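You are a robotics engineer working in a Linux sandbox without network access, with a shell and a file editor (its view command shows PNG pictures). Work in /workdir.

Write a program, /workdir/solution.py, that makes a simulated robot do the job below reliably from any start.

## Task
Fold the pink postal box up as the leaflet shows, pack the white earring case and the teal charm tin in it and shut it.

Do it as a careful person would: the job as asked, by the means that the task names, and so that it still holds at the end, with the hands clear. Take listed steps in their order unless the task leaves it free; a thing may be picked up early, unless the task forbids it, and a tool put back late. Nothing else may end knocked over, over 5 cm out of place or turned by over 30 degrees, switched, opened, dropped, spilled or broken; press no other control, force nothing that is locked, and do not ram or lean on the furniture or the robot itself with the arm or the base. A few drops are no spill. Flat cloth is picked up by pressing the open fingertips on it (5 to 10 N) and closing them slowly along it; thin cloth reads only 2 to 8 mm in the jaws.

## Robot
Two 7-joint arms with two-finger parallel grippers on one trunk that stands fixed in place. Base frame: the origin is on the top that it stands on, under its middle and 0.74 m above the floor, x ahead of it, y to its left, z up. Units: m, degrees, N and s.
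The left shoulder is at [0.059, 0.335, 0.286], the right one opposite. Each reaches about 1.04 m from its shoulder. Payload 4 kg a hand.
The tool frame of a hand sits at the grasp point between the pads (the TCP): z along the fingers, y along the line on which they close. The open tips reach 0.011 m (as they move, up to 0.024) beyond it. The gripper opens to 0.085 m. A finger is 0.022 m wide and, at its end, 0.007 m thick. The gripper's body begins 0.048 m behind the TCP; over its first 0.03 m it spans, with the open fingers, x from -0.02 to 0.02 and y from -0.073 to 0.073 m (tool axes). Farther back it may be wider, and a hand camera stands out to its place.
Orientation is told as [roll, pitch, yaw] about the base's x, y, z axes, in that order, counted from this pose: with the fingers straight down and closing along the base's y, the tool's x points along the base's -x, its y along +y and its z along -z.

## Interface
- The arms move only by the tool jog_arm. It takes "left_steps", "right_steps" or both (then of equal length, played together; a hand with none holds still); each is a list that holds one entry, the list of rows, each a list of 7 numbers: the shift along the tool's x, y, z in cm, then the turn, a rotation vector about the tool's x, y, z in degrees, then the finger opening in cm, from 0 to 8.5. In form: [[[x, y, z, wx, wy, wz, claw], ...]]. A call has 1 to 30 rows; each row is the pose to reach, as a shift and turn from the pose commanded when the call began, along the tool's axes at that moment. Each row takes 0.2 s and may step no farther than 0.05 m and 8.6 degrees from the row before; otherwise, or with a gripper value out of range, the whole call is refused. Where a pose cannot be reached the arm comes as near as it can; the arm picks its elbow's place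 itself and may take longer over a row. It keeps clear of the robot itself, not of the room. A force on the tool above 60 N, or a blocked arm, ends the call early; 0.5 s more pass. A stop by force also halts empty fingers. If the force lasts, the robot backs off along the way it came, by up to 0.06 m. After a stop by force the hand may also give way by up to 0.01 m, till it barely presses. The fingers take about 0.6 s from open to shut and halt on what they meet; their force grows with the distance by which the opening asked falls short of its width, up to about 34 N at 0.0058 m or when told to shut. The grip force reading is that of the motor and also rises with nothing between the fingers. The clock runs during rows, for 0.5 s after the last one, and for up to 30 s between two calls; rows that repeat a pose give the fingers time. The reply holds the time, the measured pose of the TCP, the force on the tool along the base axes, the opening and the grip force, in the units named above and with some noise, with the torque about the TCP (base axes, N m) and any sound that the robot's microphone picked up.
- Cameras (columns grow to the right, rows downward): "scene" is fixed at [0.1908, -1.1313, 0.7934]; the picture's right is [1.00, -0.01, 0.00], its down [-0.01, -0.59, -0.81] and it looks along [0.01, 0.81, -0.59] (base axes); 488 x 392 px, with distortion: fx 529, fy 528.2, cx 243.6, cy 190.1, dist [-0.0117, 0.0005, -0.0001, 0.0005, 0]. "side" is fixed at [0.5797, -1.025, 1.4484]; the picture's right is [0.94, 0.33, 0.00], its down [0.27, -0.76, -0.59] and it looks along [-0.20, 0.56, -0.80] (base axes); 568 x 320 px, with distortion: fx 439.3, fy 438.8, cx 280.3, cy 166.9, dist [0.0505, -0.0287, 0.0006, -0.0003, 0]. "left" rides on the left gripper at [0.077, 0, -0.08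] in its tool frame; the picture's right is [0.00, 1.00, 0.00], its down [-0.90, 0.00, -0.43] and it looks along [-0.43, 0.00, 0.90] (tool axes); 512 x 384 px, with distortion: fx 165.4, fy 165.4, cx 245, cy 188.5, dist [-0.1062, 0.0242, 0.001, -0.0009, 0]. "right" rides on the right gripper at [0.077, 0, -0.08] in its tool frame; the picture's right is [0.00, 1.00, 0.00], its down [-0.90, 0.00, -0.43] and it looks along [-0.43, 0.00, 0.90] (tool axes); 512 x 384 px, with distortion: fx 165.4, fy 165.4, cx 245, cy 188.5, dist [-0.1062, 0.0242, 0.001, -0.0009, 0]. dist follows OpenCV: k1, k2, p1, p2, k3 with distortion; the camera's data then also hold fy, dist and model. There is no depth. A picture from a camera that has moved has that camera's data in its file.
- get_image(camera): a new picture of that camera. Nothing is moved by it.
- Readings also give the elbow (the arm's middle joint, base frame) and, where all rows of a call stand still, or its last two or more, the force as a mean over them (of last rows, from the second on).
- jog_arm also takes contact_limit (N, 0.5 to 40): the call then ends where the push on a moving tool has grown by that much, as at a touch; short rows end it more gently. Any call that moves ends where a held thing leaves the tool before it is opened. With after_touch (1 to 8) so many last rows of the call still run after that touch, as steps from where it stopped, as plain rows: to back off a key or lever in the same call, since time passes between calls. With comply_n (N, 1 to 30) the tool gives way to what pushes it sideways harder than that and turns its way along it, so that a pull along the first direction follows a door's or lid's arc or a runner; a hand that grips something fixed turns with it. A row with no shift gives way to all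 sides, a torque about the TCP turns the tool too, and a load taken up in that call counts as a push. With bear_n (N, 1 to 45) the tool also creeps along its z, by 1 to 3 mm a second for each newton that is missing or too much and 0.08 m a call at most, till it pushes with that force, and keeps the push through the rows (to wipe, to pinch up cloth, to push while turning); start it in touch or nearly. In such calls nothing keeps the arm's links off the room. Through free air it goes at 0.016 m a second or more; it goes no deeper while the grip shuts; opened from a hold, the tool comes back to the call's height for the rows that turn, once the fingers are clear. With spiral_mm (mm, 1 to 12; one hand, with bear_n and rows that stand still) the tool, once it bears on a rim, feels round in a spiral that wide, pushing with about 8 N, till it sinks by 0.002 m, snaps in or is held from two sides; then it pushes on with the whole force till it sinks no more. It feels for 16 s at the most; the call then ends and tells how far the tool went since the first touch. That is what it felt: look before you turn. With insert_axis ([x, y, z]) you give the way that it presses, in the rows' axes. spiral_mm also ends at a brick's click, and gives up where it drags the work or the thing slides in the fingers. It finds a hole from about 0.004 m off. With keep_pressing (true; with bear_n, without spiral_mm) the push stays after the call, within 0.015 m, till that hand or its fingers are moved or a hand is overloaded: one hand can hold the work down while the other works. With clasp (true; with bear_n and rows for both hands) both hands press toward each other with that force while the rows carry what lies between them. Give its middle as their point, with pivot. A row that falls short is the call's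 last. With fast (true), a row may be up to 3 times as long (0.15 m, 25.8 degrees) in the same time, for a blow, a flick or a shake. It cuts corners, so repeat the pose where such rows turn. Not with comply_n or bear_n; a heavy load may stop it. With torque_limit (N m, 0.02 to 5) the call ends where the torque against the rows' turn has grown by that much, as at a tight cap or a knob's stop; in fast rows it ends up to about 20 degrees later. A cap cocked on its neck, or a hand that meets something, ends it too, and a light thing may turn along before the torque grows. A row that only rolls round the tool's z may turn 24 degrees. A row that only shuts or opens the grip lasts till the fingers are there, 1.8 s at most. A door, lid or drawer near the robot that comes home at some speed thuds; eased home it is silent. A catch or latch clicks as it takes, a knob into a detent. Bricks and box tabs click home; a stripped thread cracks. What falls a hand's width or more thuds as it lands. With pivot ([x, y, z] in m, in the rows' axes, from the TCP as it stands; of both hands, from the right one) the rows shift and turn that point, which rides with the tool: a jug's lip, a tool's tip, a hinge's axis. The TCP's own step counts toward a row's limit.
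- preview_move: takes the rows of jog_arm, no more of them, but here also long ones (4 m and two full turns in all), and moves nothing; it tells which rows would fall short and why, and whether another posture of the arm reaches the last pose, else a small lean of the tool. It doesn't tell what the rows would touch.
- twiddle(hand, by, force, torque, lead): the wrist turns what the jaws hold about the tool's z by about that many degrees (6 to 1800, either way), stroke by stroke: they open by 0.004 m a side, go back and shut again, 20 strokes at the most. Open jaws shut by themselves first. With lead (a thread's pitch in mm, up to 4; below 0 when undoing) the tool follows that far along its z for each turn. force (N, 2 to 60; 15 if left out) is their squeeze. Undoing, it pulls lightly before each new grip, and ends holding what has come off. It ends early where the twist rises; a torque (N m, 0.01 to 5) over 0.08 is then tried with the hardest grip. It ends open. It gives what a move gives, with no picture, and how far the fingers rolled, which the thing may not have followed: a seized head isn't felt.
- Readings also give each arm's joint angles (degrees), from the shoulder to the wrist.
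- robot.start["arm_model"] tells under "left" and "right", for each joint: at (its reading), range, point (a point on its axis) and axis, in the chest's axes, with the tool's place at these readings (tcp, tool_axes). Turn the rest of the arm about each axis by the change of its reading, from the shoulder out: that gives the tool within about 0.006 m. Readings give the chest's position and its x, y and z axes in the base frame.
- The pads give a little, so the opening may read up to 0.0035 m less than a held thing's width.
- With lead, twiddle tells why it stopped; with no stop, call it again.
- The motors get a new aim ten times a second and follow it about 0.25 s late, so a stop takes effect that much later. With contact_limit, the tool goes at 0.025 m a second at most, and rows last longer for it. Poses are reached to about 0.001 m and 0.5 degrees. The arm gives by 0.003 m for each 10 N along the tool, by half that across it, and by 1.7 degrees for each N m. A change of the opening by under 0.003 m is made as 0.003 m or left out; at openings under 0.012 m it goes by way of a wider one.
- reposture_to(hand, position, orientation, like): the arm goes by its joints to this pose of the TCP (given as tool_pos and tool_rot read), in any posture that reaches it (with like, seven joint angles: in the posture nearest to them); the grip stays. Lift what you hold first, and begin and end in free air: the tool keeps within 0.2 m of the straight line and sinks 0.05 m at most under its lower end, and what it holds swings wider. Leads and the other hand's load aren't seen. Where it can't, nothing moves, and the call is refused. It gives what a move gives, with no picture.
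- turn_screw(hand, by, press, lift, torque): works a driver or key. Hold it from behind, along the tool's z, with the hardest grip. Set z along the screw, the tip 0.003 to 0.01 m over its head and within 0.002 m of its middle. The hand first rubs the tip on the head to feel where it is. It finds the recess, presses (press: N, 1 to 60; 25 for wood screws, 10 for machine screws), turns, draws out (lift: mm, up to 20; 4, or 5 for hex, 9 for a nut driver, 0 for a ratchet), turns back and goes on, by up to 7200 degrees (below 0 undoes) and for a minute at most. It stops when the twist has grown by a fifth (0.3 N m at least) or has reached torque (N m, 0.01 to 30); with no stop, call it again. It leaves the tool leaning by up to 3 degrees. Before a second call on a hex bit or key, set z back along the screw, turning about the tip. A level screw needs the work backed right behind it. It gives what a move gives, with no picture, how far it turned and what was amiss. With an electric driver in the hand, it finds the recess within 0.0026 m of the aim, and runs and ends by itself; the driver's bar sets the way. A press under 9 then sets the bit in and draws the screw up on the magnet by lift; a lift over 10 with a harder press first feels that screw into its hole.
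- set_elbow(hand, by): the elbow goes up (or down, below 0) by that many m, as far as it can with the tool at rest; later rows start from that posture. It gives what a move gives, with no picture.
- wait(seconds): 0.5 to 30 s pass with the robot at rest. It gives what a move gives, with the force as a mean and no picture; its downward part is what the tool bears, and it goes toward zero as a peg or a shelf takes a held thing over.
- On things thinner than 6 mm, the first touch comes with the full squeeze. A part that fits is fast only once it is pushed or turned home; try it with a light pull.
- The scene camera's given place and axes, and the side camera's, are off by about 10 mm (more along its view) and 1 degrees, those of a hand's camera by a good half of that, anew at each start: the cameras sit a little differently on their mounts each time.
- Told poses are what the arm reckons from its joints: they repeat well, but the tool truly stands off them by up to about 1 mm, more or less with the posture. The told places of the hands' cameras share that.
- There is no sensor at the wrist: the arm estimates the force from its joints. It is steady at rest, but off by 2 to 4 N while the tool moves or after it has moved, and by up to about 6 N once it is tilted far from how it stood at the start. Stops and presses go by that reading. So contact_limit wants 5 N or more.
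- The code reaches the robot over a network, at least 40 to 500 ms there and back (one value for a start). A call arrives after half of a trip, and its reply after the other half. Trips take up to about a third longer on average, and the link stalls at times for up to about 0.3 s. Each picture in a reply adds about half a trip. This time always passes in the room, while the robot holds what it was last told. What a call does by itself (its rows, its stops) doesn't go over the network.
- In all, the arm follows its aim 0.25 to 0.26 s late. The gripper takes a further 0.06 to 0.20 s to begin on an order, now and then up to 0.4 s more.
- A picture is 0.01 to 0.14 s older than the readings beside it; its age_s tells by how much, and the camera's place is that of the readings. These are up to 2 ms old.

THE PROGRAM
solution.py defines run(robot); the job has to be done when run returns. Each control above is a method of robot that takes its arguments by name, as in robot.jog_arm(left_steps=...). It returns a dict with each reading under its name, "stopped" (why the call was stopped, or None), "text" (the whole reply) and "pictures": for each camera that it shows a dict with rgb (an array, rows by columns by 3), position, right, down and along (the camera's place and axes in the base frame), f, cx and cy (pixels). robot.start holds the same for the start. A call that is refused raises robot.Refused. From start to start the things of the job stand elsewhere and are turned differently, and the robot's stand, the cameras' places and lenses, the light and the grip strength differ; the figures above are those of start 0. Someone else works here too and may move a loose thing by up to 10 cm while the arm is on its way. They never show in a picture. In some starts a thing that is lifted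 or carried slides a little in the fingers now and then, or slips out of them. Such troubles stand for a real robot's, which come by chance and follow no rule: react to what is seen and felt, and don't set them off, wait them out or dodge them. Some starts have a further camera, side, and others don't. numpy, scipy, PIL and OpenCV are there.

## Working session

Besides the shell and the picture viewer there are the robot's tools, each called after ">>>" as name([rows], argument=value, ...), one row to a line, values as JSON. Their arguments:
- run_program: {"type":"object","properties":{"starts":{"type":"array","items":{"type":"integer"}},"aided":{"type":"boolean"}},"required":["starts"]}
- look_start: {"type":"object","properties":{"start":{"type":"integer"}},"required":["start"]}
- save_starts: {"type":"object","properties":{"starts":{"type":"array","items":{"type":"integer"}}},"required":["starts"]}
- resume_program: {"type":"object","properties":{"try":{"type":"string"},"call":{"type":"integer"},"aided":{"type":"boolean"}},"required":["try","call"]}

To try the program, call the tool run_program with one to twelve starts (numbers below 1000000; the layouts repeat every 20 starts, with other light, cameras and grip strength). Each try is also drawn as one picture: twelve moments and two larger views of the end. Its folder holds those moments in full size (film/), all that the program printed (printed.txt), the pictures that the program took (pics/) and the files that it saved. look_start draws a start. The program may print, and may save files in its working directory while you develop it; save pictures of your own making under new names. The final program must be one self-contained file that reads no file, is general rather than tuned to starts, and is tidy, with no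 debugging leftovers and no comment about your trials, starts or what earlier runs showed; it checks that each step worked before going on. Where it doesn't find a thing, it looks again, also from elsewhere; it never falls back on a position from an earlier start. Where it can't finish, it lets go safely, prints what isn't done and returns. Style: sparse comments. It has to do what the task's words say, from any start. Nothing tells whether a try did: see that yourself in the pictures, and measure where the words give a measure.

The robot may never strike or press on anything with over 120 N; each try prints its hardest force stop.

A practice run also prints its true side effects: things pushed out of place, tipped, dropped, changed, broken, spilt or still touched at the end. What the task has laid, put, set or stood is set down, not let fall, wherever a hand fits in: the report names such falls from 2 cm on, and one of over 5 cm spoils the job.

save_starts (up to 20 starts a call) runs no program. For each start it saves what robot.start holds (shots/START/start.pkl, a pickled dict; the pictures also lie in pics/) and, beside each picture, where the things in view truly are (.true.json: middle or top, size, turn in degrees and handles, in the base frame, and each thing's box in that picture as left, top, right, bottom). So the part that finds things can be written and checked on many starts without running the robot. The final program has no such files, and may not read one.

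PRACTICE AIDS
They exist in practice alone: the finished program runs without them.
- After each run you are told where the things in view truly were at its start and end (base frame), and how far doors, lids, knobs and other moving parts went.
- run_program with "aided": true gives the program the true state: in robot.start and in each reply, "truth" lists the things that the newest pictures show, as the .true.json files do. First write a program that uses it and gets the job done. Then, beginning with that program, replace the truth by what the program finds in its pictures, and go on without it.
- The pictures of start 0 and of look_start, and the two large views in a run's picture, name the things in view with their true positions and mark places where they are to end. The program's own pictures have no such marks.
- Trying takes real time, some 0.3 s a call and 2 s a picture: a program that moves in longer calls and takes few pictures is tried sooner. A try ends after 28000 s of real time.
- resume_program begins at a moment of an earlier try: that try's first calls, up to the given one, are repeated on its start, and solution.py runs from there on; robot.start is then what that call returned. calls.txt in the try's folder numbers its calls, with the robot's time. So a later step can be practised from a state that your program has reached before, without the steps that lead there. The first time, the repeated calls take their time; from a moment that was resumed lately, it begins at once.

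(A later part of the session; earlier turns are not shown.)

```bash
cd /workdir && cat dev/c_job.py
```

```text
CLEAR, HIGH = 75.0, 185.0
TRAY_ASIDE = Place(290, 240, 90)
TURNING = Place(250, -100, 90)
FRONT_OUT = Place(275, 0, 90)
HALF_TURNED = Place(260, 20, 180)
LID_OUT = Place(197, 0, -90)
TIPPING = Place(200, -40, -135)
CLOSING = Place(250, -100, -103)
SLOTS = {CASE.name: 33, TIN.name: -33}
LATCHED = {"front": 90, "top": 82, "inner": 98, ("side", 1): 89, ("side", -1): 89, ("ear", 1, -1): 90, ("ear", -1, -1): 90}
RESTS = ({"tipped": 0}, {"tipped": 1})


def lid_at(back, lid, flap):
    return {"back": back, "lid": lid, "flap": flap, ("wing", 1): 85, ("wing", -1): 85}


class Panel(namedtuple("Panel", "box hinge out length camera")):
    """A panel that is folded up by the pad of the finger on its outer side."""

    def finger(self, angle, under, squeeze, lean, w, forward=0.0):
        """The pad reaches `under` past the free edge and is aimed `squeeze` toward the hinge."""
        along, outer = self.out * cos(angle) + Z * sin(angle), self.out * sin(angle) - Z * cos(angle)
        pad = self.out * sin(lean) + Z * cos(lean) if angle < 90 - lean else along
        tip = np.r_[self.hinge, CARD / 2] + along * (self.length - squeeze) + outer * CARD / 2 - pad * under
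        tip[2] = max(tip[2], 0.7 if angle else -under)
        leans = self.out[:2] * lean + forward * np.array([cos(self.camera), sin(self.camera)])
        return self.box.hand(tip, self.camera, leans, w, self.out)


class Job:
    def __init__(self, robot):
        self.arms = Arms(robot)
        self.eyes = Eyes(self.arms)
        self.attempt = 0
        self.box_home = self.tray_home = None

    @property
    def box(self):
        return place_of(self.eyes.box)

    @property
    def tray(self):
        tray, midway = self.eyes.things[TRAY.name], (self.tray_home.yaw + TRAY_ASIDE.yaw) / 2
        return tray._replace(yaw=midway + wrap(tray.yaw - midway, TRAY.period))

    def outward(self, h):
        return SIDE[h] * int(np.sign(self.box.R[1, 0]))

    def repeat(self, action, look, done, tries=4):
        """Acts and looks till the step is done."""
        for attempt in range(tries + 1):
            self.attempt = attempt
            if done():
                return
            if attempt == tries:
                raise Failed(f"it did not work in {tries} attempts")
            try:
                action()
            except Stopped as stop:
                print(f"Interrupted: {stop}")
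                self.arms.let_go()
            look()

    # Looking

    def overhead(self, x, y, camera=None):
        """Takes pictures with both cameras facing each other, or both on the `camera` side of their hands."""
        arms = self.arms

        def pose(h):
            facing, outward = (-90 * SIDE[h], 15 * SIDE[h]) if camera is None else (camera, 0)
            return arms.leaned(h, BASE.hand([x, y + 110 * SIDE[h] + outward, HIGH], facing, (4, outward)))

        arms.rise(HANDS, HIGH - 15, spread=True)
        arms.unwind()
        arms.fly({h: pose(h) for h in HANDS})
        return self.eyes.take()

    def survey(self):
        """Finds the flat blank and calibrates the hand cameras on it."""
        for x, y in ((280, 0), (300, -80), (360, 30)):
            views = self.overhead(x + 20, y, 0)
            self.eyes.search()
            for aside, camera in ((20, -85), (0, None), (-20, 85)):
                views += self.overhead(x, y + aside, camera)
            self.eyes.views = views
            if self.eyes.follow(calibrate=True):
                return
        raise Failed("the blank was not found")

    def seek(self, name, first, seen):
        for spot in (first, (310, 0, 0), (380, 110, 35), (330, -90, -35), (260, 130, -60)):
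            with suppress(Stopped):
                self.overhead(*spot)
                if seen():
                    return
        raise Failed(f"the {name} was not found")

    def look(self, *changed, guesses=({},)):
        spot = max(self.box.x, 270), np.clip(self.box.y, -110, 40)
        self.seek("box", spot, lambda: self.eyes.follow(changed, guesses))

    def find(self, thing, expected):
        spot = np.clip(expected.x, 265, 420), np.clip(expected.y, -110, 110), 0
        self.seek(thing.name, spot, lambda: self.eyes.find(thing))

    # Moving the tray and the box

    def approach(self, goals, height=CLEAR):
        """Brings hands over their goals, and a hand without one out of the way."""
        aside = {h: BASE.hand([375, 260 * SIDE[h] - 45, HIGH], 0) for h in HANDS if h not in goals}
        over = {h: shifted(pose, Z * (height - tip_of(pose)[2])) for h, pose in goals.items()}
        self.arms.fly({**aside, **over})

    def tray_way(self, goal):
        start, delay = self.tray, 0.4 * (goal == TRAY_ASIDE)
        return [Place(*(start + np.subtract(goal, start) * [f, f, np.clip(1.4 * f - delay, 0, 1)]))
                for f in np.linspace(0, 1, 15)]

    def slide_tray(self, goal):
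        arms, h, way = self.arms, "left", self.tray_way(goal)

        def grip(place, y, z=TRAY_FLOOR + 0.7, w=0):
            return place.hand([-52.5, y, z], -90, w=w)

        y = max(np.roll((0, -35, 35, -70, 70), self.attempt // 2),
                key=lambda y: min(256, *(arms.posture(h, grip(place, y))[0] for place in way)))
        self.approach({h: grip(way[0], y, w=20)}, 55)
        arms.move({h: grip(way[0], y, w=20)}, contact_limit=15)
        arms.move({h: [grip(way[0], y)] * 3})
        arms.check_grip(h, 6, "tray's rim")
        arms.move({h: [grip(place, y) for place in way]}, step=15, turn=6, carrying=True)
        arms.move({h: [grip(goal, y, w=20)] * 3 + [grip(goal, y, CLEAR, 20)]})

    def move_tray(self, goal):
        self.repeat(lambda: self.slide_tray(goal), lambda: self.find(TRAY, goal),
                    lambda: self.tray.near(goal, 15, 8, TRAY.period), 6)

    def drag(self, points, goal, top):
        """Slides the box under fingertips that press on it."""
        arms, box = self.arms, self.box
        change = np.subtract(goal, box)
        change[2] = wrap(change[2])

        def press(h, f, z):
            place = Place(*(box + 1.15 * f * change))
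            return BASE.hand(place.world([*points[h][:2], top + z]), (f - 0.5) * change[2], (10, 0))

        self.approach({h: press(h, 0, 0) for h in points})
        arms.move({h: press(h, 0, 6) for h in points}, contact_limit=15)
        arms.move({h: press(h, 0, -2) for h in points}, step=4)
        arms.move({h: [press(h, f, -2) for f in np.linspace(0, 1, 10)] for h in points}, step=12)
        self.eyes.box.update(zip(SPOT, box + 0.85 * change))
        arms.rise(points, CLEAR)

    def is_flat(self):
        return max(self.eyes.box[part] for part in PARTS) < 15

    def drag_blank(self, goal):
        box = self.box
        turn = wrap(goal.yaw - box.yaw)
        if abs(turn) < 4 or not self.is_flat():
            self.drag({"left": (0, 0)}, goal._replace(yaw=box.yaw), CARD)
        elif box.x < TURNING.x - 15 or box.y < TURNING.y - 15:
            self.drag({"left": (0, 0)}, Place(TURNING.x + 10, max(box.y, TURNING.y + 10), box.yaw), CARD)
        else:
            across = box.R.T @ rot(Z, -turn / 2) @ Y
            self.drag({h: 95 * SIDE[h] * across for h in HANDS}, goal, CARD)

    def bring_blank(self, shift=0, slack=2):
        goal = FRONT_OUT.at(0, -shift)
        self.repeat(lambda: self.drag_blank(goal), self.look,
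                    lambda: self.box.near(goal, 9 * slack, 4 * slack if self.is_flat() else 30), 10)

    def carry(self, *stops):
        """Takes the box by its front wall through (place, tilt about the back edge, dwell) stops."""
        arms, box, h = self.arms, self.eyes.box, "right"

        def grip(at, z=24, w=0):
            place = Place(*at[:3])
            pose, R = place.hand([0, -EAR_HINGE, z], 180, w=w), rot(place.R[:, 0], -at[3])
            hinge = place.world([0, HALF_DEPTH, CARD / 2])
            return Pose(hinge + R @ (pose.p - hinge), R @ pose.R, w)

        at = np.array([*self.box, box["tipped"] * box["back"]])
        above = grip(at, CLEAR, 36)
        self.approach({h: above}, tip_of(above)[2] + box["back"] / 2)
        arms.move({h: [above, grip(at, w=36)]}, contact_limit=15)
        arms.move({h: [grip(at)] * 3})
        arms.check_grip(h, 9.5, "front wall")
        for place, tilt, dwell in stops:
            change = np.array([*place, tilt]) - at
            change[2] = wrap(change[2] - 45) + 45
            steps = np.linspace(0, 1, 2 + int(norm(change[2:]) / 6.5))
            arms.move({h: [grip(at + f * change) for f in steps]}, step=15, carrying=True)
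            at = at + change
            box.update(zip(SPOT, at))
            if dwell:
                arms.wait(dwell)
        arms.move({h: [grip(at, w=36)] * 3 + [grip(at, CLEAR, 36)]}, step=20)

    def bring_box(self, station, shift=0, tipped=0):
        """Stands the box at the station, on its floor or tipped back onto its lid."""
        place = station.at(0, -shift)

        def carry():
            turning = abs(wrap(place.yaw - self.box.yaw)) > 120
            self.carry((self.box, 0, 0), *[(HALF_TURNED, 0, 0)] * int(turning), (place, 0, 0),
                       (place, tipped * (self.eyes.box["back"] + 3), 0))

        self.repeat(carry, lambda: self.look(guesses=RESTS),
                    lambda: self.box.near(place, 15, 7) and self.eyes.box["tipped"] == tipped)

    # Folding

    def holder(self, h, x, y, camera, lean=12):
        k = self.outward(h)
        return self.box.hand([k * x, y, CARD + 1], camera, (k * lean, 0))

    def begin(self, worker, start, hold, press, height=CLEAR):
        """Brings the worker to `start` while the other hand presses the card down with `press` newtons."""
        arms, goals = self.arms, {OTHER[worker]: hold, worker: start}
        self.approach(goals, height)
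        arms.move({h: shifted(pose, Z * 8) for h, pose in goals.items()}, contact_limit=15)
        arms.move({OTHER[worker]: shifted(hold, -Z * press / 3), worker: start}, step=4)

    def fold_up(self, h, part, panel, hold, top, squeeze=9, dwell=5):
        """Lifts the edge by friction till it stays off the table, then bends it over from underneath."""
        arms, at = self.arms, panel.finger
        low = max(15, self.eyes.box[part] - 15)
        if low > 15:
            self.begin(h, at(low, 12, -4, 15, 40, 3), hold, 25, panel.length + 25)
        else:
            squeeze += (0, 2, -1.5, 4, 1)[self.attempt]
            self.begin(h, at(0, 3.5, -8, 9, 60), hold, 25)
            arms.move({h: at(0, 3.5, squeeze, 9, 60)}, step=10)
            arms.move({h: [at(a, 1, squeeze * (1 - a / 200), 9, 60) for a in (*range(10, 71, 10), 60, 50)]}, step=7)
            arms.move({h: [at(40, 3, -7, 10, 60), at(20, 6, -7, 15, 45, 3), at(low, 12, -4, 15, 40, 3)]})
        arms.move({h: [at(a, 12, 2.5 * (a < 60), 14 + a / 16, 30, 7) for a in np.linspace(low + 10, top, 13)]})
        arms.wait(dwell)
        arms.move({h: [at(a, 6, 0, 20, 40, 7) for a in np.linspace(top - 15, top - 70, 5)]})
        if top < 130:
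            arms.move({h: at(top - 70, 6, -12, 20, 40, 7)})
        arms.rise(HANDS, panel.length + 25)

    def fold_side(self, h):
        k = self.outward(h)
        panel = Panel(self.box, (k * HALF_WIDTH, -25), k * X, WALL, -90)
        self.fold_up(h, ("side", k), panel, self.holder(OTHER[h], 25, 30, -90), 145)

    def fold_front(self):
        panel = Panel(self.box, (-10, -HALF_DEPTH), -Y, FRONT_END - HALF_DEPTH, 180)
        self.fold_up("right", "front", panel, self.holder("left", 28, 50, 180, 15), 97, 6, 3)

    def fold_wing(self, h):
        k = self.outward(h)
        panel = Panel(self.box, (k * WING_HINGE, 188), k * X, FLAP, 90)
        self.fold_up(h, ("wing", k), panel, self.holder(OTHER[h], 40, 143, 90, 16), 147)

    def fold_flap(self):
        # Creased only lightly: its spring against the front wall keeps the lid shut.
        panel = Panel(self.box, (10, FLAP_HINGE), Y, FLAP, 0)
        self.fold_up("right", "flap", panel, self.holder("left", 30, 143, 180, 20), 120, dwell=1)

    def fold_ear(self, h, end):
        arms, k = self.arms, self.outward(h)
        up, inward = np.array([k * cos(86), 0, sin(86)]), np.array([-k * sin(86), 0, cos(86)])
        corner = np.array([k * HALF_WIDTH, end * EAR_HINGE, CARD / 2])

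        def at(angle, gap=0.0, radius=36.0, height=14.0):
            along, outer = end * Y * cos(angle) + inward * sin(angle), end * Y * sin(angle) - inward * cos(angle)
            gap += CARD / 2 + 11 * abs(sin(angle)) + 13 * abs(cos(angle))
            return self.box.hand(corner + up * height + along * radius + outer * gap, 90 * end, (k * 4, end * 4))

        self.begin(h, at(0, 14), self.holder(OTHER[h], 25, 45 if end < 0 else -25, 90 * end), 18)
        arms.move({h: [at(a) for a in range(3, 154, 15)]})
        arms.wait(4)
        way = [at(a) for a in range(135, 44, -15)]
        if end < 0:
            # The side is still loose and sags: stand it up again.
            way += [at(0, 15)] + [at(0, gap, -20, 30) for gap in (15, -5, -5, 8)]
        arms.move({h: way}, step=25)
        arms.rise(HANDS, CLEAR)

    def fold(self, part, least, bring, action, *arguments):
        def look():
            self.look(part, guesses=RESTS)
            # An edge that lies flush with the table's cannot be caught.
            bring(shift=30 * (self.eyes.box[part] < 8 and self.attempt % 2 == 0))

        self.repeat(lambda: action(*arguments), look, lambda: self.eyes.box[part] > least - 2 * self.attempt, 5)

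    def roll_front(self):
        """Rolls the inner wall over the ears, squeezes it upright and presses its tabs into the slots."""
        arms, box, h, x = self.arms, self.box, "right", -10

        def roll(angle, lean, wall=88):
            top = np.array([x, -HALF_DEPTH - WALL * cos(wall), CARD / 2 + WALL * sin(wall)])
            gap = np.interp(angle, (-30, 30, 90), (14, 6, 2))
            tip = top + rot(X, -0.45 * angle) @ [0, 0, 6.8] + rot(X, -angle) @ [0, -gap, 32]
            w = (tip[1] + 70) / cos(lean)
            return box.hand(tip, 180, (0, -lean), w if w > 18 else 0, Y)

        first = roll(-62, 34, 28)
        self.begin(h, shifted(first, -30 * box.R[:, 1]), self.holder("left", 28, 50, 180, 15), 25, 115)
        arms.move({h: [first, roll(-40, 38, 48), roll(-15, 42, 68), roll(5, 42, 82), roll(25, 42)]}, step=10)
        arms.move({h: [roll(*at) for at in zip(range(45, 151, 15), (42, 40, 37, 34, 30, 24, 17, 9))]}, step=6)
        arms.move({h: [box.hand([x, y, z], 180, w=34, finger=Y) for y, z in ((-37, 10), (-36, 4.5))]}, step=4)
        for y, w in ((-54, 26), (-56, 20), (-58, 12), (-60, 0), (-63, 0)):
            arms.move({h: [box.hand([x, y, 5], 180, w=w)] * 2})
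        for y in (-64, -66, -62, -67):
            if arms.opening(h) > 10.5:
                arms.move({h: [box.hand([x, y, 5], 180)] * 6})
        squeezed = 7 < arms.opening(h) < 16
        arms.move({h: [box.hand([x, -EAR_HINGE, z], 180, w=30 if squeezed else 70) for z in (7, 7, 7, 70)]}, step=20)
        if squeezed:
            arms.move({h: [box.hand([0, -EAR_HINGE, 62], 180)] * 3})
            arms.move({h: box.hand([0, -EAR_HINGE, 49], 180)}, step=4)
        arms.rise(HANDS, CLEAR)

    def raise_back(self):
        self.carry((self.box, 0, 0), (TIPPING, 0, 0), (TIPPING, 90, 5), (TIPPING, 0, 0), (LID_OUT, 0, 0), (LID_OUT, 45, 0))

    # Packing and shutting

    def put_in(self, thing):
        arms, eyes, box, h = self.arms, self.eyes, self.box, "left"
        item, width = eyes.things[thing.name], np.ptp(thing.outline[:, 0])
        slot = box.at(SLOTS[thing.name], 2)
        obstacles, wide = eyes.obstacles(thing), width + 16

        def grip(place, z, camera, lean, w=width - 8):
            leans = lean * cos(camera), lean * sin(camera)
            return BASE.hand([place.x, place.y, z + 7], camera, leans, width)._replace(w=w)

        def merit(choice):
            low, high = (grip(item, z, *choice, wide) for z in (eyes.ground(item), CLEAR))
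            room = min(8, clearance(low, obstacles), clearance(high, obstacles))
            return 20 * arms.reaches(h, low) + room - abs(wrap(choice[0])) / 90 - abs(choice[1] - 16) / 15

        cameras = item.yaw + np.arange(0, 360, thing.period)
        camera, lean = max(((camera, lean) for camera in cameras for lean in (-20, 0, 16, 26)), key=merit)
        self.approach({h: grip(item, 0, camera, lean, wide)}, 85)
        eyes.take([h])
        if not eyes.find(thing) or not eyes.things[thing.name].near(item, 10, 8, thing.period):
            raise Stopped(f"the {thing.name} is no longer where it was")
        item = eyes.things[thing.name]
        arms.move({h: grip(item, 50, camera, lean, wide)}, step=20)
        arms.move({h: grip(item, eyes.ground(item), camera, lean, wide)}, contact_limit=12)
        arms.move({h: [grip(item, eyes.ground(item), camera, lean)] * 3})
        arms.check_grip(h, width, thing.name)
        arms.move({h: grip(item, 66, camera, lean)}, step=20, carrying=True)
        arms.fly({h: grip(slot, 66, slot.yaw, lean)})
        arms.check_grip(h, width, thing.name)
        arms.move({h: grip(slot, CARD - 1, slot.yaw, lean)}, carrying=True, contact_limit=12)
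        arms.move({h: [grip(slot, CARD - 1, slot.yaw, lean, width + 8)] * 2})
        arms.rise([h], 95)

    def is_packed(self, thing):
        x, y, _ = self.box.local(self.eyes.things[thing.name].origin)
        return abs(x - SLOTS[thing.name]) < 11 and abs(y) < 16

    def push_lid(self):
        """One hand pushes the lid over; the other holds the rim, then stops the box, then tucks the flap in."""
        arms, box, h, helper = self.arms, self.box, "right", "left"

        def push(wall, lid, radius, gap=0.0, lean=44):
            angle, lean = wall + lid, lean - lid / 3.5
            gap += CARD / 2 + 11 * abs(sin(angle + lean))
            hinge = np.array([20, HALF_DEPTH + WALL * cos(wall), CARD / 2 + WALL * sin(wall)])
            return box.hand(hinge + rot(X, angle) @ [0, radius, -gap], 90, (lid / 6, lean))

        def rim(x, y, z, lean=27):
            return box.hand([x, y, z], 90, (lean / 4 - 13, -lean))

        wall = min(self.eyes.box["back"], 42) - 4
        self.approach({h: push(wall, 0, 190, 40, 30), helper: rim(-10, -66, 55)}, HIGH - 10)
        arms.fly({h: push(wall, 0, 190, 40, 30), helper: rim(-10, -66, 85)})
        arms.fly({h: push(wall, 0, 45, 30), helper: rim(-10, -66, 63)})
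        arms.move({helper: rim(-10, -66, 48)}, step=4)
        arms.move({h: [push(wall, 15, 30 + wall / 4) for wall in (30, 40, 50, 60, 75, 90)]
                   + [push(90, 35, 56), push(90, 48, 60)]}, step=10)
        arms.move({helper: [rim(-10, -66, 60), rim(15, -85, 56), rim(15, -82, 42), rim(15, -78, 42)]}, step=10)
        arms.move({h: push(90, 63, 64)}, step=6)
        arms.move({helper: [rim(-10, -100, 50), rim(-40, -105, 55, 8), rim(-40, -100, 76, 8)]}, step=20)
        arms.move({helper: [rim(-40, *at) for at in ((-88, 72, 8), (-78, 62, 8), (-66, 59, 12), (-58, 58, 18),
                                                     (-58, 54, 18))]}, step=5)
        arms.move({h: [push(90, lid, 43 + lid / 3) for lid in (70, 77)]}, step=4, contact_limit=25)
        arms.move({helper: [rim(-40, -61, 61, 18), rim(-40, -105, 76, 18)]}, step=10)
        arms.move({h: [push(90, 84, 71), push(90, 90, 74, -5)]}, step=3, contact_limit=25)
        arms.wait(5)
        arms.rise(HANDS, CLEAR)

    def look_at_lid(self):
        ajar = [lid_at(back, lid, 62) for back in (40, 52, 65, 90) for lid in (0, 15, 30, 45, 60, 75)]
        from_the_side = max(self.box.x + 30, 270), min(self.box.y + 200, 110), 0
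        self.seek("box", from_the_side, lambda: self.eyes.follow(guesses=[lid_at(90, 92, 88), *ajar]))

    # The steps of the job

    def lay_out(self):
        self.arms.fly({h: BASE.hand([400, 190 * SIDE[h], 250], 0) for h in HANDS})
        self.survey()
        self.find(TRAY, FRONT_OUT._replace(x=330, y=100))
        tray = self.eyes.things[TRAY.name]
        facing = heading(self.arms.shoulder["left"] - tray.origin) % 360
        self.box_home, self.tray_home = self.box, tray._replace(yaw=facing + wrap(tray.yaw - facing, TRAY.period))
        self.move_tray(TRAY_ASIDE)
        self.bring_blank(slack=1)
        self.survey()

    def fold_sides(self):
        for h in HANDS:
            self.fold(("side", self.outward(h)), 79, self.bring_blank, self.fold_side, h)
        for h in HANDS:
            self.fold(("ear", self.outward(h), -1), 74, self.bring_blank, self.fold_ear, h, -1)

    def lock_front(self):
        def look():
            if self.arms.clicks:
                self.eyes.box.update(LATCHED)
                self.eyes.locked.update(LATCHED)
                self.look()
            else:
                self.look("front", guesses=[dict(front=front, top=a, inner=a) for front in (45, 65, 88) for a in (4, 30, 55, 88)])

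        def roll():
            self.fold("front", 32, self.bring_blank, self.fold_front)
            self.arms.clicks = 0
            self.roll_front()

        self.repeat(roll, look, lambda: self.eyes.locked)

    def fold_back(self):
        box, ready = self.eyes.box, partial(self.bring_box, LID_OUT)
        ready()
        for h in HANDS:
            self.fold(("ear", self.outward(h), 1), 76, ready, self.fold_ear, h, 1)
        guesses = [dict(rest, back=back) for rest in RESTS for back in (0, 20, 42, 55)]
        self.repeat(self.raise_back, lambda: self.look("back", guesses=guesses), lambda: box["back"] > 34)

    def fold_lid(self):
        ready = partial(self.bring_box, LID_OUT, tipped=1)
        ready()
        for h in HANDS:
            self.fold(("wing", self.outward(h)), 80, ready, self.fold_wing, h)
        self.fold("flap", 48, ready, self.fold_flap)

    def pack(self):
        def look():
            self.look(guesses=RESTS)
            for thing in (CASE, TIN):
                if not (self.eyes.find(thing) and self.is_packed(thing)):
                    self.find(thing, self.eyes.things.get(thing.name, self.tray))

        def put_next_in():
            if self.box.near(CLOSING, 40, 20):
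                self.put_in(TIN if self.is_packed(CASE) else CASE)
            else:
                self.bring_box(CLOSING)

        self.bring_box(CLOSING)
        look()
        self.repeat(put_next_in, look, lambda: self.is_packed(CASE) and self.is_packed(TIN), 10)

    def shut(self):
        def push_lid():
            if not self.box.near(CLOSING, 30, 14):
                self.bring_box(CLOSING)
            self.push_lid()

        self.repeat(push_lid, self.look_at_lid, lambda: self.eyes.box["back"] + self.eyes.box["lid"] > 175 - self.attempt)

    def return_tray(self):
        rim = along_edges(at_height(TRAY.outline, 0))[0]

        def gap(box):
            swept = box.local(np.concatenate([place.world(rim) for place in self.tray_way(self.tray_home)]))
            return np.linalg.norm(np.maximum(abs(swept[:, :2]) - (HALF_WIDTH, HALF_DEPTH), 0), axis=1).min()

        def make_room():
            way = [Place(x, y, self.box.yaw) for x, y, _ in np.linspace(self.box, self.box_home, 12)]
            self.drag({"left": (0, 0)}, max(way, key=lambda box: min(gap(box), 40)), WALL + 1)

        self.find(TRAY, self.tray)
        self.repeat(make_room, self.look_at_lid, lambda: gap(self.box) > 20 or self.box.near(self.box_home, 15))
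        self.move_tray(self.tray_home)
        self.look_at_lid()
        self.shut()


def run(robot):
    job = Job(robot)
    steps = [("lay the blank out", job.lay_out),
             ("fold the sides and the front ears", job.fold_sides),
             ("fold and lock the front wall", job.lock_front),
             ("fold the back ears and the back wall", job.fold_back),
             ("fold the lid's wings and flap", job.fold_lid),
             ("pack the case and the tin", job.pack),
             ("shut the lid", job.shut),
             ("put the tray back and check the lid", job.return_tray)]
    for k, (_, step) in enumerate(steps):
        try:
            step()
        except (Failed, Stopped) as trouble:
            job.arms.let_go()
            print(f"Gave up, as {trouble}. Not done: {'; '.join(name for name, _ in steps[k:])}.")
            return
    print("The box is folded, packed and shut.")
```

```bash
cd /workdir && cat dev/b_eyes.py
```

```text
CARD = 3.0
HALF_WIDTH, HALF_DEPTH, WALL, EAR_HINGE = 81.5, 66.5, 51.1, 63.3
LID_HINGE, FLAP_HINGE, WING_HINGE, FLAP = 117.6, 240.6, 76.5, 41.5
INNER_HINGE, FRONT_END = 124.4, 172.0
TRAY_FLOOR = 8.0
SPOT = ("x", "y", "yaw")

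Part = namedtuple("Part", "parent out outline")
Thing = namedtuple("Thing", "name colour outline height period border plain_sides")


def mirrored(half):
    return half + [(-x, y) for x, y in reversed(half)]


def blank_parts():
    """Each outline is the cut edge, from one end of the part's hinge to the other."""
    parts = {
        "floor": (None, Y, mirrored([(HALF_WIDTH, HALF_DEPTH), (HALF_WIDTH, -HALF_DEPTH)])),
        "front": ("floor", -Y, mirrored([(81, -HALF_DEPTH), (81, -LID_HINGE)])),
        "top": ("front", -Y, mirrored([(79, -LID_HINGE), (79, -INNER_HINGE)])),
        "inner": ("top", -Y, mirrored([(79, -INNER_HINGE), (76, -FRONT_END), (62, -FRONT_END), (59, -175.6),
                                       (29, -175.6), (26, -FRONT_END)])),
        "back": ("floor", Y, mirrored([(81, HALF_DEPTH), (81, LID_HINGE)])),
        "lid": ("back", Y, mirrored([(WING_HINGE, LID_HINGE), (WING_HINGE, FLAP_HINGE)])),
        "flap": ("lid", Y, mirrored([(71.5, FLAP_HINGE), (61, FLAP_HINGE + FLAP)])),
    }
    side = [(HALF_WIDTH, EAR_HINGE), (132.6, EAR_HINGE), (132.6, -EAR_HINGE), (HALF_WIDTH, -EAR_HINGE)]
    ear = [(84, EAR_HINGE), (84, 122), (122, 122), (130.6, 101), (130.6, EAR_HINGE)]
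    wing = [(WING_HINGE, 122), (90, 129), (104, 144), (118.3, 171), (118.3, 217.5), (WING_HINGE, 233.5)]
    for k in (1, -1):
        parts["side", k] = ("floor", k * X, np.multiply(side, (k, 1)))
        parts["wing", k] = ("lid", k * X, np.multiply(wing, (k, 1)))
        for end in (1, -1):
            parts["ear", k, end] = (("side", k), end * Y, np.multiply(ear, (k, end)))
    return {name: Part(parent, out, at_height(outline, CARD / 2)) for name, (parent, out, outline) in parts.items()}


def at_height(points, z):
    return np.c_[points, np.full(len(points), z)]


def along_edges(corners):
    """Points along a closed outline, with the direction along it and out of it at each."""
    hand = np.sign(np.cross(corners, np.roll(corners, -1, 0))[:, 2].sum())
    rows = []
    for a, b in zip(corners, np.roll(corners, -1, 0)):
        n = round(norm(b - a) / 5)
        rows += [(a + (b - a) * i / n, unit(b - a), hand * np.cross(unit(b - a), Z)) for i in range(n)]
    return np.array(rows).transpose(1, 0, 2)


PARTS = blank_parts()
EDGES = {name: along_edges(part.outline) for name, part in PARTS.items()}
TRAY = Thing("tray", "grey", np.array(mirrored([(55, 100), (55, -100)])), 12.0, 180, 55, True)
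CASE = Thing("earring case", "white", np.array(mirrored([(26, 26), (26, -26)])), 18.0, 90, 26, False)
TIN = Thing("charm tin", "teal", np.array([(27 * cos(a), 27 * sin(a)) for a in range(0, 360, 10)]), 17.0, 10, 7, True)


def place_of(state):
    return Place(*(state[key] for key in SPOT))


def part_frames(box):
    """Rotation and shift that take each part from the flat blank to where it is."""
    place, frames = place_of(box), {}
    for name, part in PARTS.items():
        R, shift = frames.get(part.parent, (place.R, place.origin))
        fold = rot(np.cross(part.out, Z), box[name] if part.parent else -box["tipped"] * box["back"])
        frames[name] = R @ fold, shift + R @ (part.outline[0] - fold @ part.outline[0])
    return frames


def box_faces(box, views):
    """For each view, the edges of the card's faces that are turned to it."""
    faces = [[] for _ in views]
    for name, (R, shift) in part_frames(box).items():
        edges = EDGES[name] @ R.T
        edges[0] += shift
        for view, seen in zip(views, faces):
            seen.append(edges.copy())
            seen[-1][0] += R[:, 2] * np.sign((view.position - edges[0, 0]) @ R[:, 2]) * CARD / 2
    return faces


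def thing_faces(thing, state, views):
    place = place_of(state)
    edges = along_edges(at_height(thing.outline, state["z"] + thing.height)) @ place.R.T
    edges[0] += place.origin
    faces = [[edges.copy()] for _ in views]
    for view, (seen,) in zip(views, faces):
        seen[0, :, 2] -= thing.height * thing.plain_sides * (((view.position - edges[0]) * edges[2]).sum(1) > 0)
    return faces


def ramp(value, low, high):
    return np.clip((value - low) / (high - low), 0, 1).astype(np.float32)


class View:
    """A hand camera's picture, taken with the fingers shut."""

    def __init__(self, picture, pose, mount):
        self.mount = mount
        self.position = 1000 * np.array(picture["position"])
        self.axes = np.array([picture[key] for key in ("right", "down", "along")])
        self.focus = np.array([picture["f"], picture.get("fy", picture["f"])])
        self.centre = np.array([picture["cx"], picture["cy"]])
        self.distortion = picture.get("dist", np.zeros(5))
        rgb = cv2.GaussianBlur(picture["rgb"].astype(np.float32), (0, 0), 0.6)
        self.shape = rgb.shape[:2]
        gripper = [(18, y, z) for y, z in mirrored([(18, 30), (20, -8), (45, -18), (90, -50), (130, -85)])]
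        self.clear = 1 - self.filled([along_edges(np.array(gripper))[0] @ pose.R.T + pose.p])
        r, g, b = rgb.transpose(2, 0, 1)
        level, light = rgb.mean(2) + 20, rgb.min(2)
        red, blue = (r - g) / level, (b - g) / level
        # Sunlight can fill the red channel: take redness against the room that is left in it.
        full_red = (r - g) / np.minimum(0.37 * g + 4, 258 - g)
        wood = (self.clear > 0) & (blue < -0.15)
        wood_red, wood_blue, wood_light = (np.median(layer[wood if wood.any() else ...]) for layer in (red, blue, light))
        self.colours = {
            "pink": np.minimum(ramp(blue - wood_blue, 0, 0.25), ramp(full_red + 2.4 * blue, 0.05, 1.05)),
            "teal": ramp(red, 0, -0.5),
            "grey": np.minimum(ramp(red - blue, wood_red - wood_blue, 0.02), ramp(red + 0.7 * blue, 0.2, 0.05)),
            "white": ramp(light, 0.9 * wood_light, min(1.9 * wood_light, 256)) * ramp(red, 0.45, 0.08),
        }
        self.cuts = cv2.morphologyEx(self.colours["pink"], cv2.MORPH_BLACKHAT, np.ones((7, 7))) * self.clear

    def project(self, points):
        q = (points - self.position) @ self.axes.T - self.mount[:3]
        q = q + np.cross(np.radians(self.mount[3:]), q)
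        p = np.clip(q[..., :2] / np.maximum(q[..., 2:], 5), -3, 3)
        k1, k2, p1, p2, k3 = self.distortion
        r2 = (p * p).sum(-1, keepdims=True)
        p = p * (1 + r2 * (k1 + r2 * (k2 + r2 * k3)) + 2 * (p @ [p2, p1])[..., None]) + r2 * [p2, p1]
        return p * self.focus + self.centre

    def filled(self, outlines):
        mask = np.zeros(self.shape, np.uint8)
        for outline in outlines:
            cv2.fillPoly(mask, [np.round(self.project(outline) * 8).astype(np.int32)], 1, shift=3)
        return mask

    @staticmethod
    def sample(layer, pixels):
        return cv2.remap(layer, pixels.astype(np.float32), None, cv2.INTER_LINEAR)

    def across(self, edges, offsets):
        """Pixels on short lines that cross the edges outward."""
        at, ahead, out = self.project(np.array([edges[0], edges[0] + edges[1], edges[0] + edges[2]]))
        normal = (ahead - at)[:, ::-1] * [1, -1]
        normal *= np.sign(((out - at) * normal).sum(1))[:, None] / (np.linalg.norm(normal, axis=1)[:, None] + 1e-9)
        return at[:, None] + normal[:, None] * np.array(offsets)[:, None], at, normal

    def match(self, faces, colour, reach):
        """Finds the outline of the faces within `reach` pixels; also tells how many points were looked for."""
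        edges, offsets = np.concatenate(faces, 1), np.arange(-reach - 2, reach + 2.1, 0.5)
        lines, at, normal = self.across(edges, offsets)
        covered = self.filled([face[0] for face in faces])
        wanted = self.sample(self.clear, lines).all(1) & ~self.sample(covered, (at + 3 * normal)[:, None]).any(1)
        profile = self.sample(self.colours[colour], lines)
        drop = profile[:, :-6] - profile[:, 6:]
        best = 1 + np.argmax((drop * (1 - 0.4 * (offsets[3:-3] / reach) ** 2))[:, 1:-1], 1)
        before, peak, after = (drop[np.arange(len(best)), best + i] for i in (-1, 0, 1))
        offset = offsets[best + 3] + np.clip((after - before) / (4 * np.maximum(2 * peak - before - after, 1e-3)), -0.3, 0.3)
        ok = wanted & (peak > 0.3)
        return ok, normal[ok], ((at * normal).sum(1) + offset)[ok], wanted.sum()


def fit(views, faces_of, colour, state, spreads, mounts=(), reaches=(8, 4, 2, 2)):
    """Moves the keys of `spreads` (and the camera mounts) till the outline lies on the pictures' edges.

    Returns the share of the outline that does."""
    slots = [(state, key, state[key], spread) for key, spread in spreads.items()]
    slots += [(mount, i, 0.0, spread) for mount in mounts for i, spread in enumerate((5, 5, 10, 0.5, 0.5, 0.5))]

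    def misses(values):
        for (store, key, start, spread), value in zip(slots, values):
            store[key] = start + spread * value
        parts = [(view.project(np.concatenate(faces, 1)[0, ok]) * normal).sum(1) - found
                 for view, faces, (ok, normal, found, _) in zip(views, faces_of(state, views), matches)]
        return np.concatenate(parts)

    values, unit_steps = np.zeros(len(slots)), np.eye(len(slots))
    for reach in reaches:
        matches = [view.match(faces, colour, reach) for view, faces in zip(views, faces_of(state, views))]
        miss = misses(values)
        slope = np.array([(misses(values + 0.01 * step) - miss) / 0.01 for step in unit_steps]).T
        change = np.zeros(len(slots))
        for _ in range(8):
            weighted = slope.T / (1 + ((miss + slope @ change) / (0.3 * reach)) ** 2)
            change = -np.linalg.solve(weighted @ slope + unit_steps, weighted @ miss + values)
        values = values + change
        miss = misses(values)
    return (abs(miss) < 1.5).sum() / max(sum(match[3] for match in matches), 20)


class Eyes:
    def __init__(self, arms):
        self.arms = arms
        self.mounts = {h: np.zeros(6) for h in HANDS}
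        self.box = dict.fromkeys([*SPOT, "tipped", *PARTS], 0.0)
        self.locked = set()
        self.things = {}
        self.views = []

    def take(self, hands=HANDS):
        self.arms.wait(0.5)
        self.views = [View(self.arms.robot.get_image(camera=h)["pictures"][h], self.arms.pose(h), self.mounts[h])
                      for h in hands]
        return self.views

    def overlap(self, box):
        both = either = 0
        for view, faces in zip(self.views, box_faces(box, self.views)):
            model, seen = view.filled([face[0] for face in faces]), view.colours["pink"] > 0.6
            both += np.count_nonzero(model & seen & view.clear)
            either += np.count_nonzero((model | seen) & view.clear)
        return both / max(either, 1)

    def climb(self, box, steps):
        best = self.overlap(box)
        for step in steps:
            for _ in range(8):
                before = best
                for key, by in (("x", step), ("x", -step), ("y", step), ("y", -step), ("yaw", step / 3), ("yaw", -step / 3)):
                    other = {**box, key: box[key] + by}
                    score = self.overlap(other)
                    if score > best:
                        best, box = score, other
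                if best == before:
                    break
        return box

    def search(self):
        """Looks for the box over the whole table, as folded as it was last seen."""
        cells = [(x, y) for x in range(80, 481, 80) for y in range(-280, 281, 80)]
        guesses = [{**self.box, "x": x, "y": y, "yaw": yaw} for x, y in cells for yaw in range(0, 360, 45)]
        guesses = [self.box] + sorted(guesses, key=self.overlap)[-6:]
        self.box.update(self.climb(max((self.climb(box, (30, 12)) for box in guesses), key=self.overlap), (5,)))

    def cut_edge(self, box, name):
        """How plainly the pictures show the part's cut edge where `box` has it."""
        (R, shift), part, edge = part_frames(box)[name], PARTS[name], EDGES[name][0]
        cut = edge[(edge - part.outline[0]) @ part.out > 10] @ R.T + shift
        return np.mean([view.sample(view.cuts, view.project(cut)[None]) for view in self.views])

    def sweep(self, name):
        def score(angle):
            box = {**self.box, name: angle}
            return self.cut_edge(box, name) + 8 * self.overlap(box)

        self.box[name] = max(range(0, 112, 2), key=score)

    def follow(self, changed=(), guesses=({},), calibrate=False):
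        """Brings the model of the box up to date; tells whether it agrees with the pictures."""
        known = dict(self.box)
        mounts = self.mounts.values() if calibrate else ()
        for lost in (False, True):
            if lost:
                self.search()
            self.box.update(max(guesses, key=lambda guess: self.overlap({**self.box, **guess})))
            for reaches in ((10, 6, 3), (4, 2, 2)):
                for name in changed:
                    self.sweep(name)
                loose = {name: 5.0 for name in PARTS if name not in self.locked and self.box[name] > 3}
                spreads = dict(loose, x=30.0, y=30.0, yaw=10.0)
                agreement = fit(self.views, box_faces, "pink", self.box, spreads, mounts, reaches)
            if agreement > 0.62:
                return True
            self.box.update(known)
            for mount in mounts:
                mount[:] = 0
        return False

    def colour_at(self, cells, colour, hidden):
        """The colour at the cells, or `hidden` where no picture shows them."""
        total = seen = 0
        for view in self.views:
            pixels = view.project(cells)
            clear = view.sample(view.clear, pixels) * (view.position[2] / np.linalg.norm(cells - view.position, axis=2)) ** 3
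            total, seen = total + view.sample(view.colours[colour], pixels) * clear, seen + clear
        return ((total + 1e-6 * hidden) / (seen + 1e-6)).astype(np.float32)

    def ground(self, place):
        """Height of what a small thing at this place lies on."""
        on_tray = (abs(self.things[TRAY.name].local(place.origin)[:2]) < TRAY.outline.max(0)).all()
        return TRAY_FLOOR if on_tray else CARD / 2

    def find(self, thing):
        """Notes where the thing lies; tells whether it is seen."""
        z = thing.height + (thing is not TRAY) * TRAY_FLOOR * 0.6
        cells = np.stack(np.meshgrid(np.arange(0, 680, 2.0), np.arange(-440, 500, 2.0), [z]), -1)[:, :, 0]
        surely, maybe = (self.colour_at(cells, thing.colour, hidden) for hidden in (0, 1))
        if thing is CASE:
            grey, teal = (self.colour_at(cells, colour, 1) for colour in ("grey", "teal"))
            surely, maybe = surely * grey - teal, maybe * grey
        half = int(np.linalg.norm(thing.outline, axis=1).max() / 2) + 10
        guesses = []
        for yaw in range(0, thing.period, 10):
            inside = np.zeros((2 * half + 1,) * 2, np.float32)
            cv2.fillPoly(inside, [np.round(thing.outline @ rot(Z, yaw)[:2, :2].T / 2 + half).astype(np.int32)], 1)
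            around = cv2.dilate(inside, cv2.getStructuringElement(cv2.MORPH_ELLIPSE, (15, 15))) - inside
            inside -= cv2.erode(inside, np.ones((thing.border, thing.border)))
            score = cv2.filter2D(surely, -1, inside / inside.sum()) - cv2.filter2D(maybe, -1, around / around.sum())
            guesses.append((score.max(), Place(*cells.reshape(-1, 3)[score.argmax(), :2], yaw)))
        guess = max(guesses)[1]
        state = dict(guess._asdict(), z=0.0 if thing is TRAY else self.ground(guess))
        spreads = dict(x=20.0, y=20.0, yaw=10.0)
        seen = fit(self.views, partial(thing_faces, thing), thing.colour, state, spreads, reaches=(6, 4, 3, 2)) > 0.5
        if seen:
            self.things[thing.name] = place_of(state)
        return seen

    def obstacles(self, thing):
        """Points on the box and on the other thing to pack."""
        other = TIN if thing is CASE else CASE
        place = self.things[other.name]
        rim = along_edges(at_height(other.outline, self.ground(place) + other.height))[0]
        edges = [EDGES[name][0] @ R.T + shift for name, (R, shift) in part_frames(self.box).items()]
        return np.concatenate(edges + [place.world(rim)])
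```

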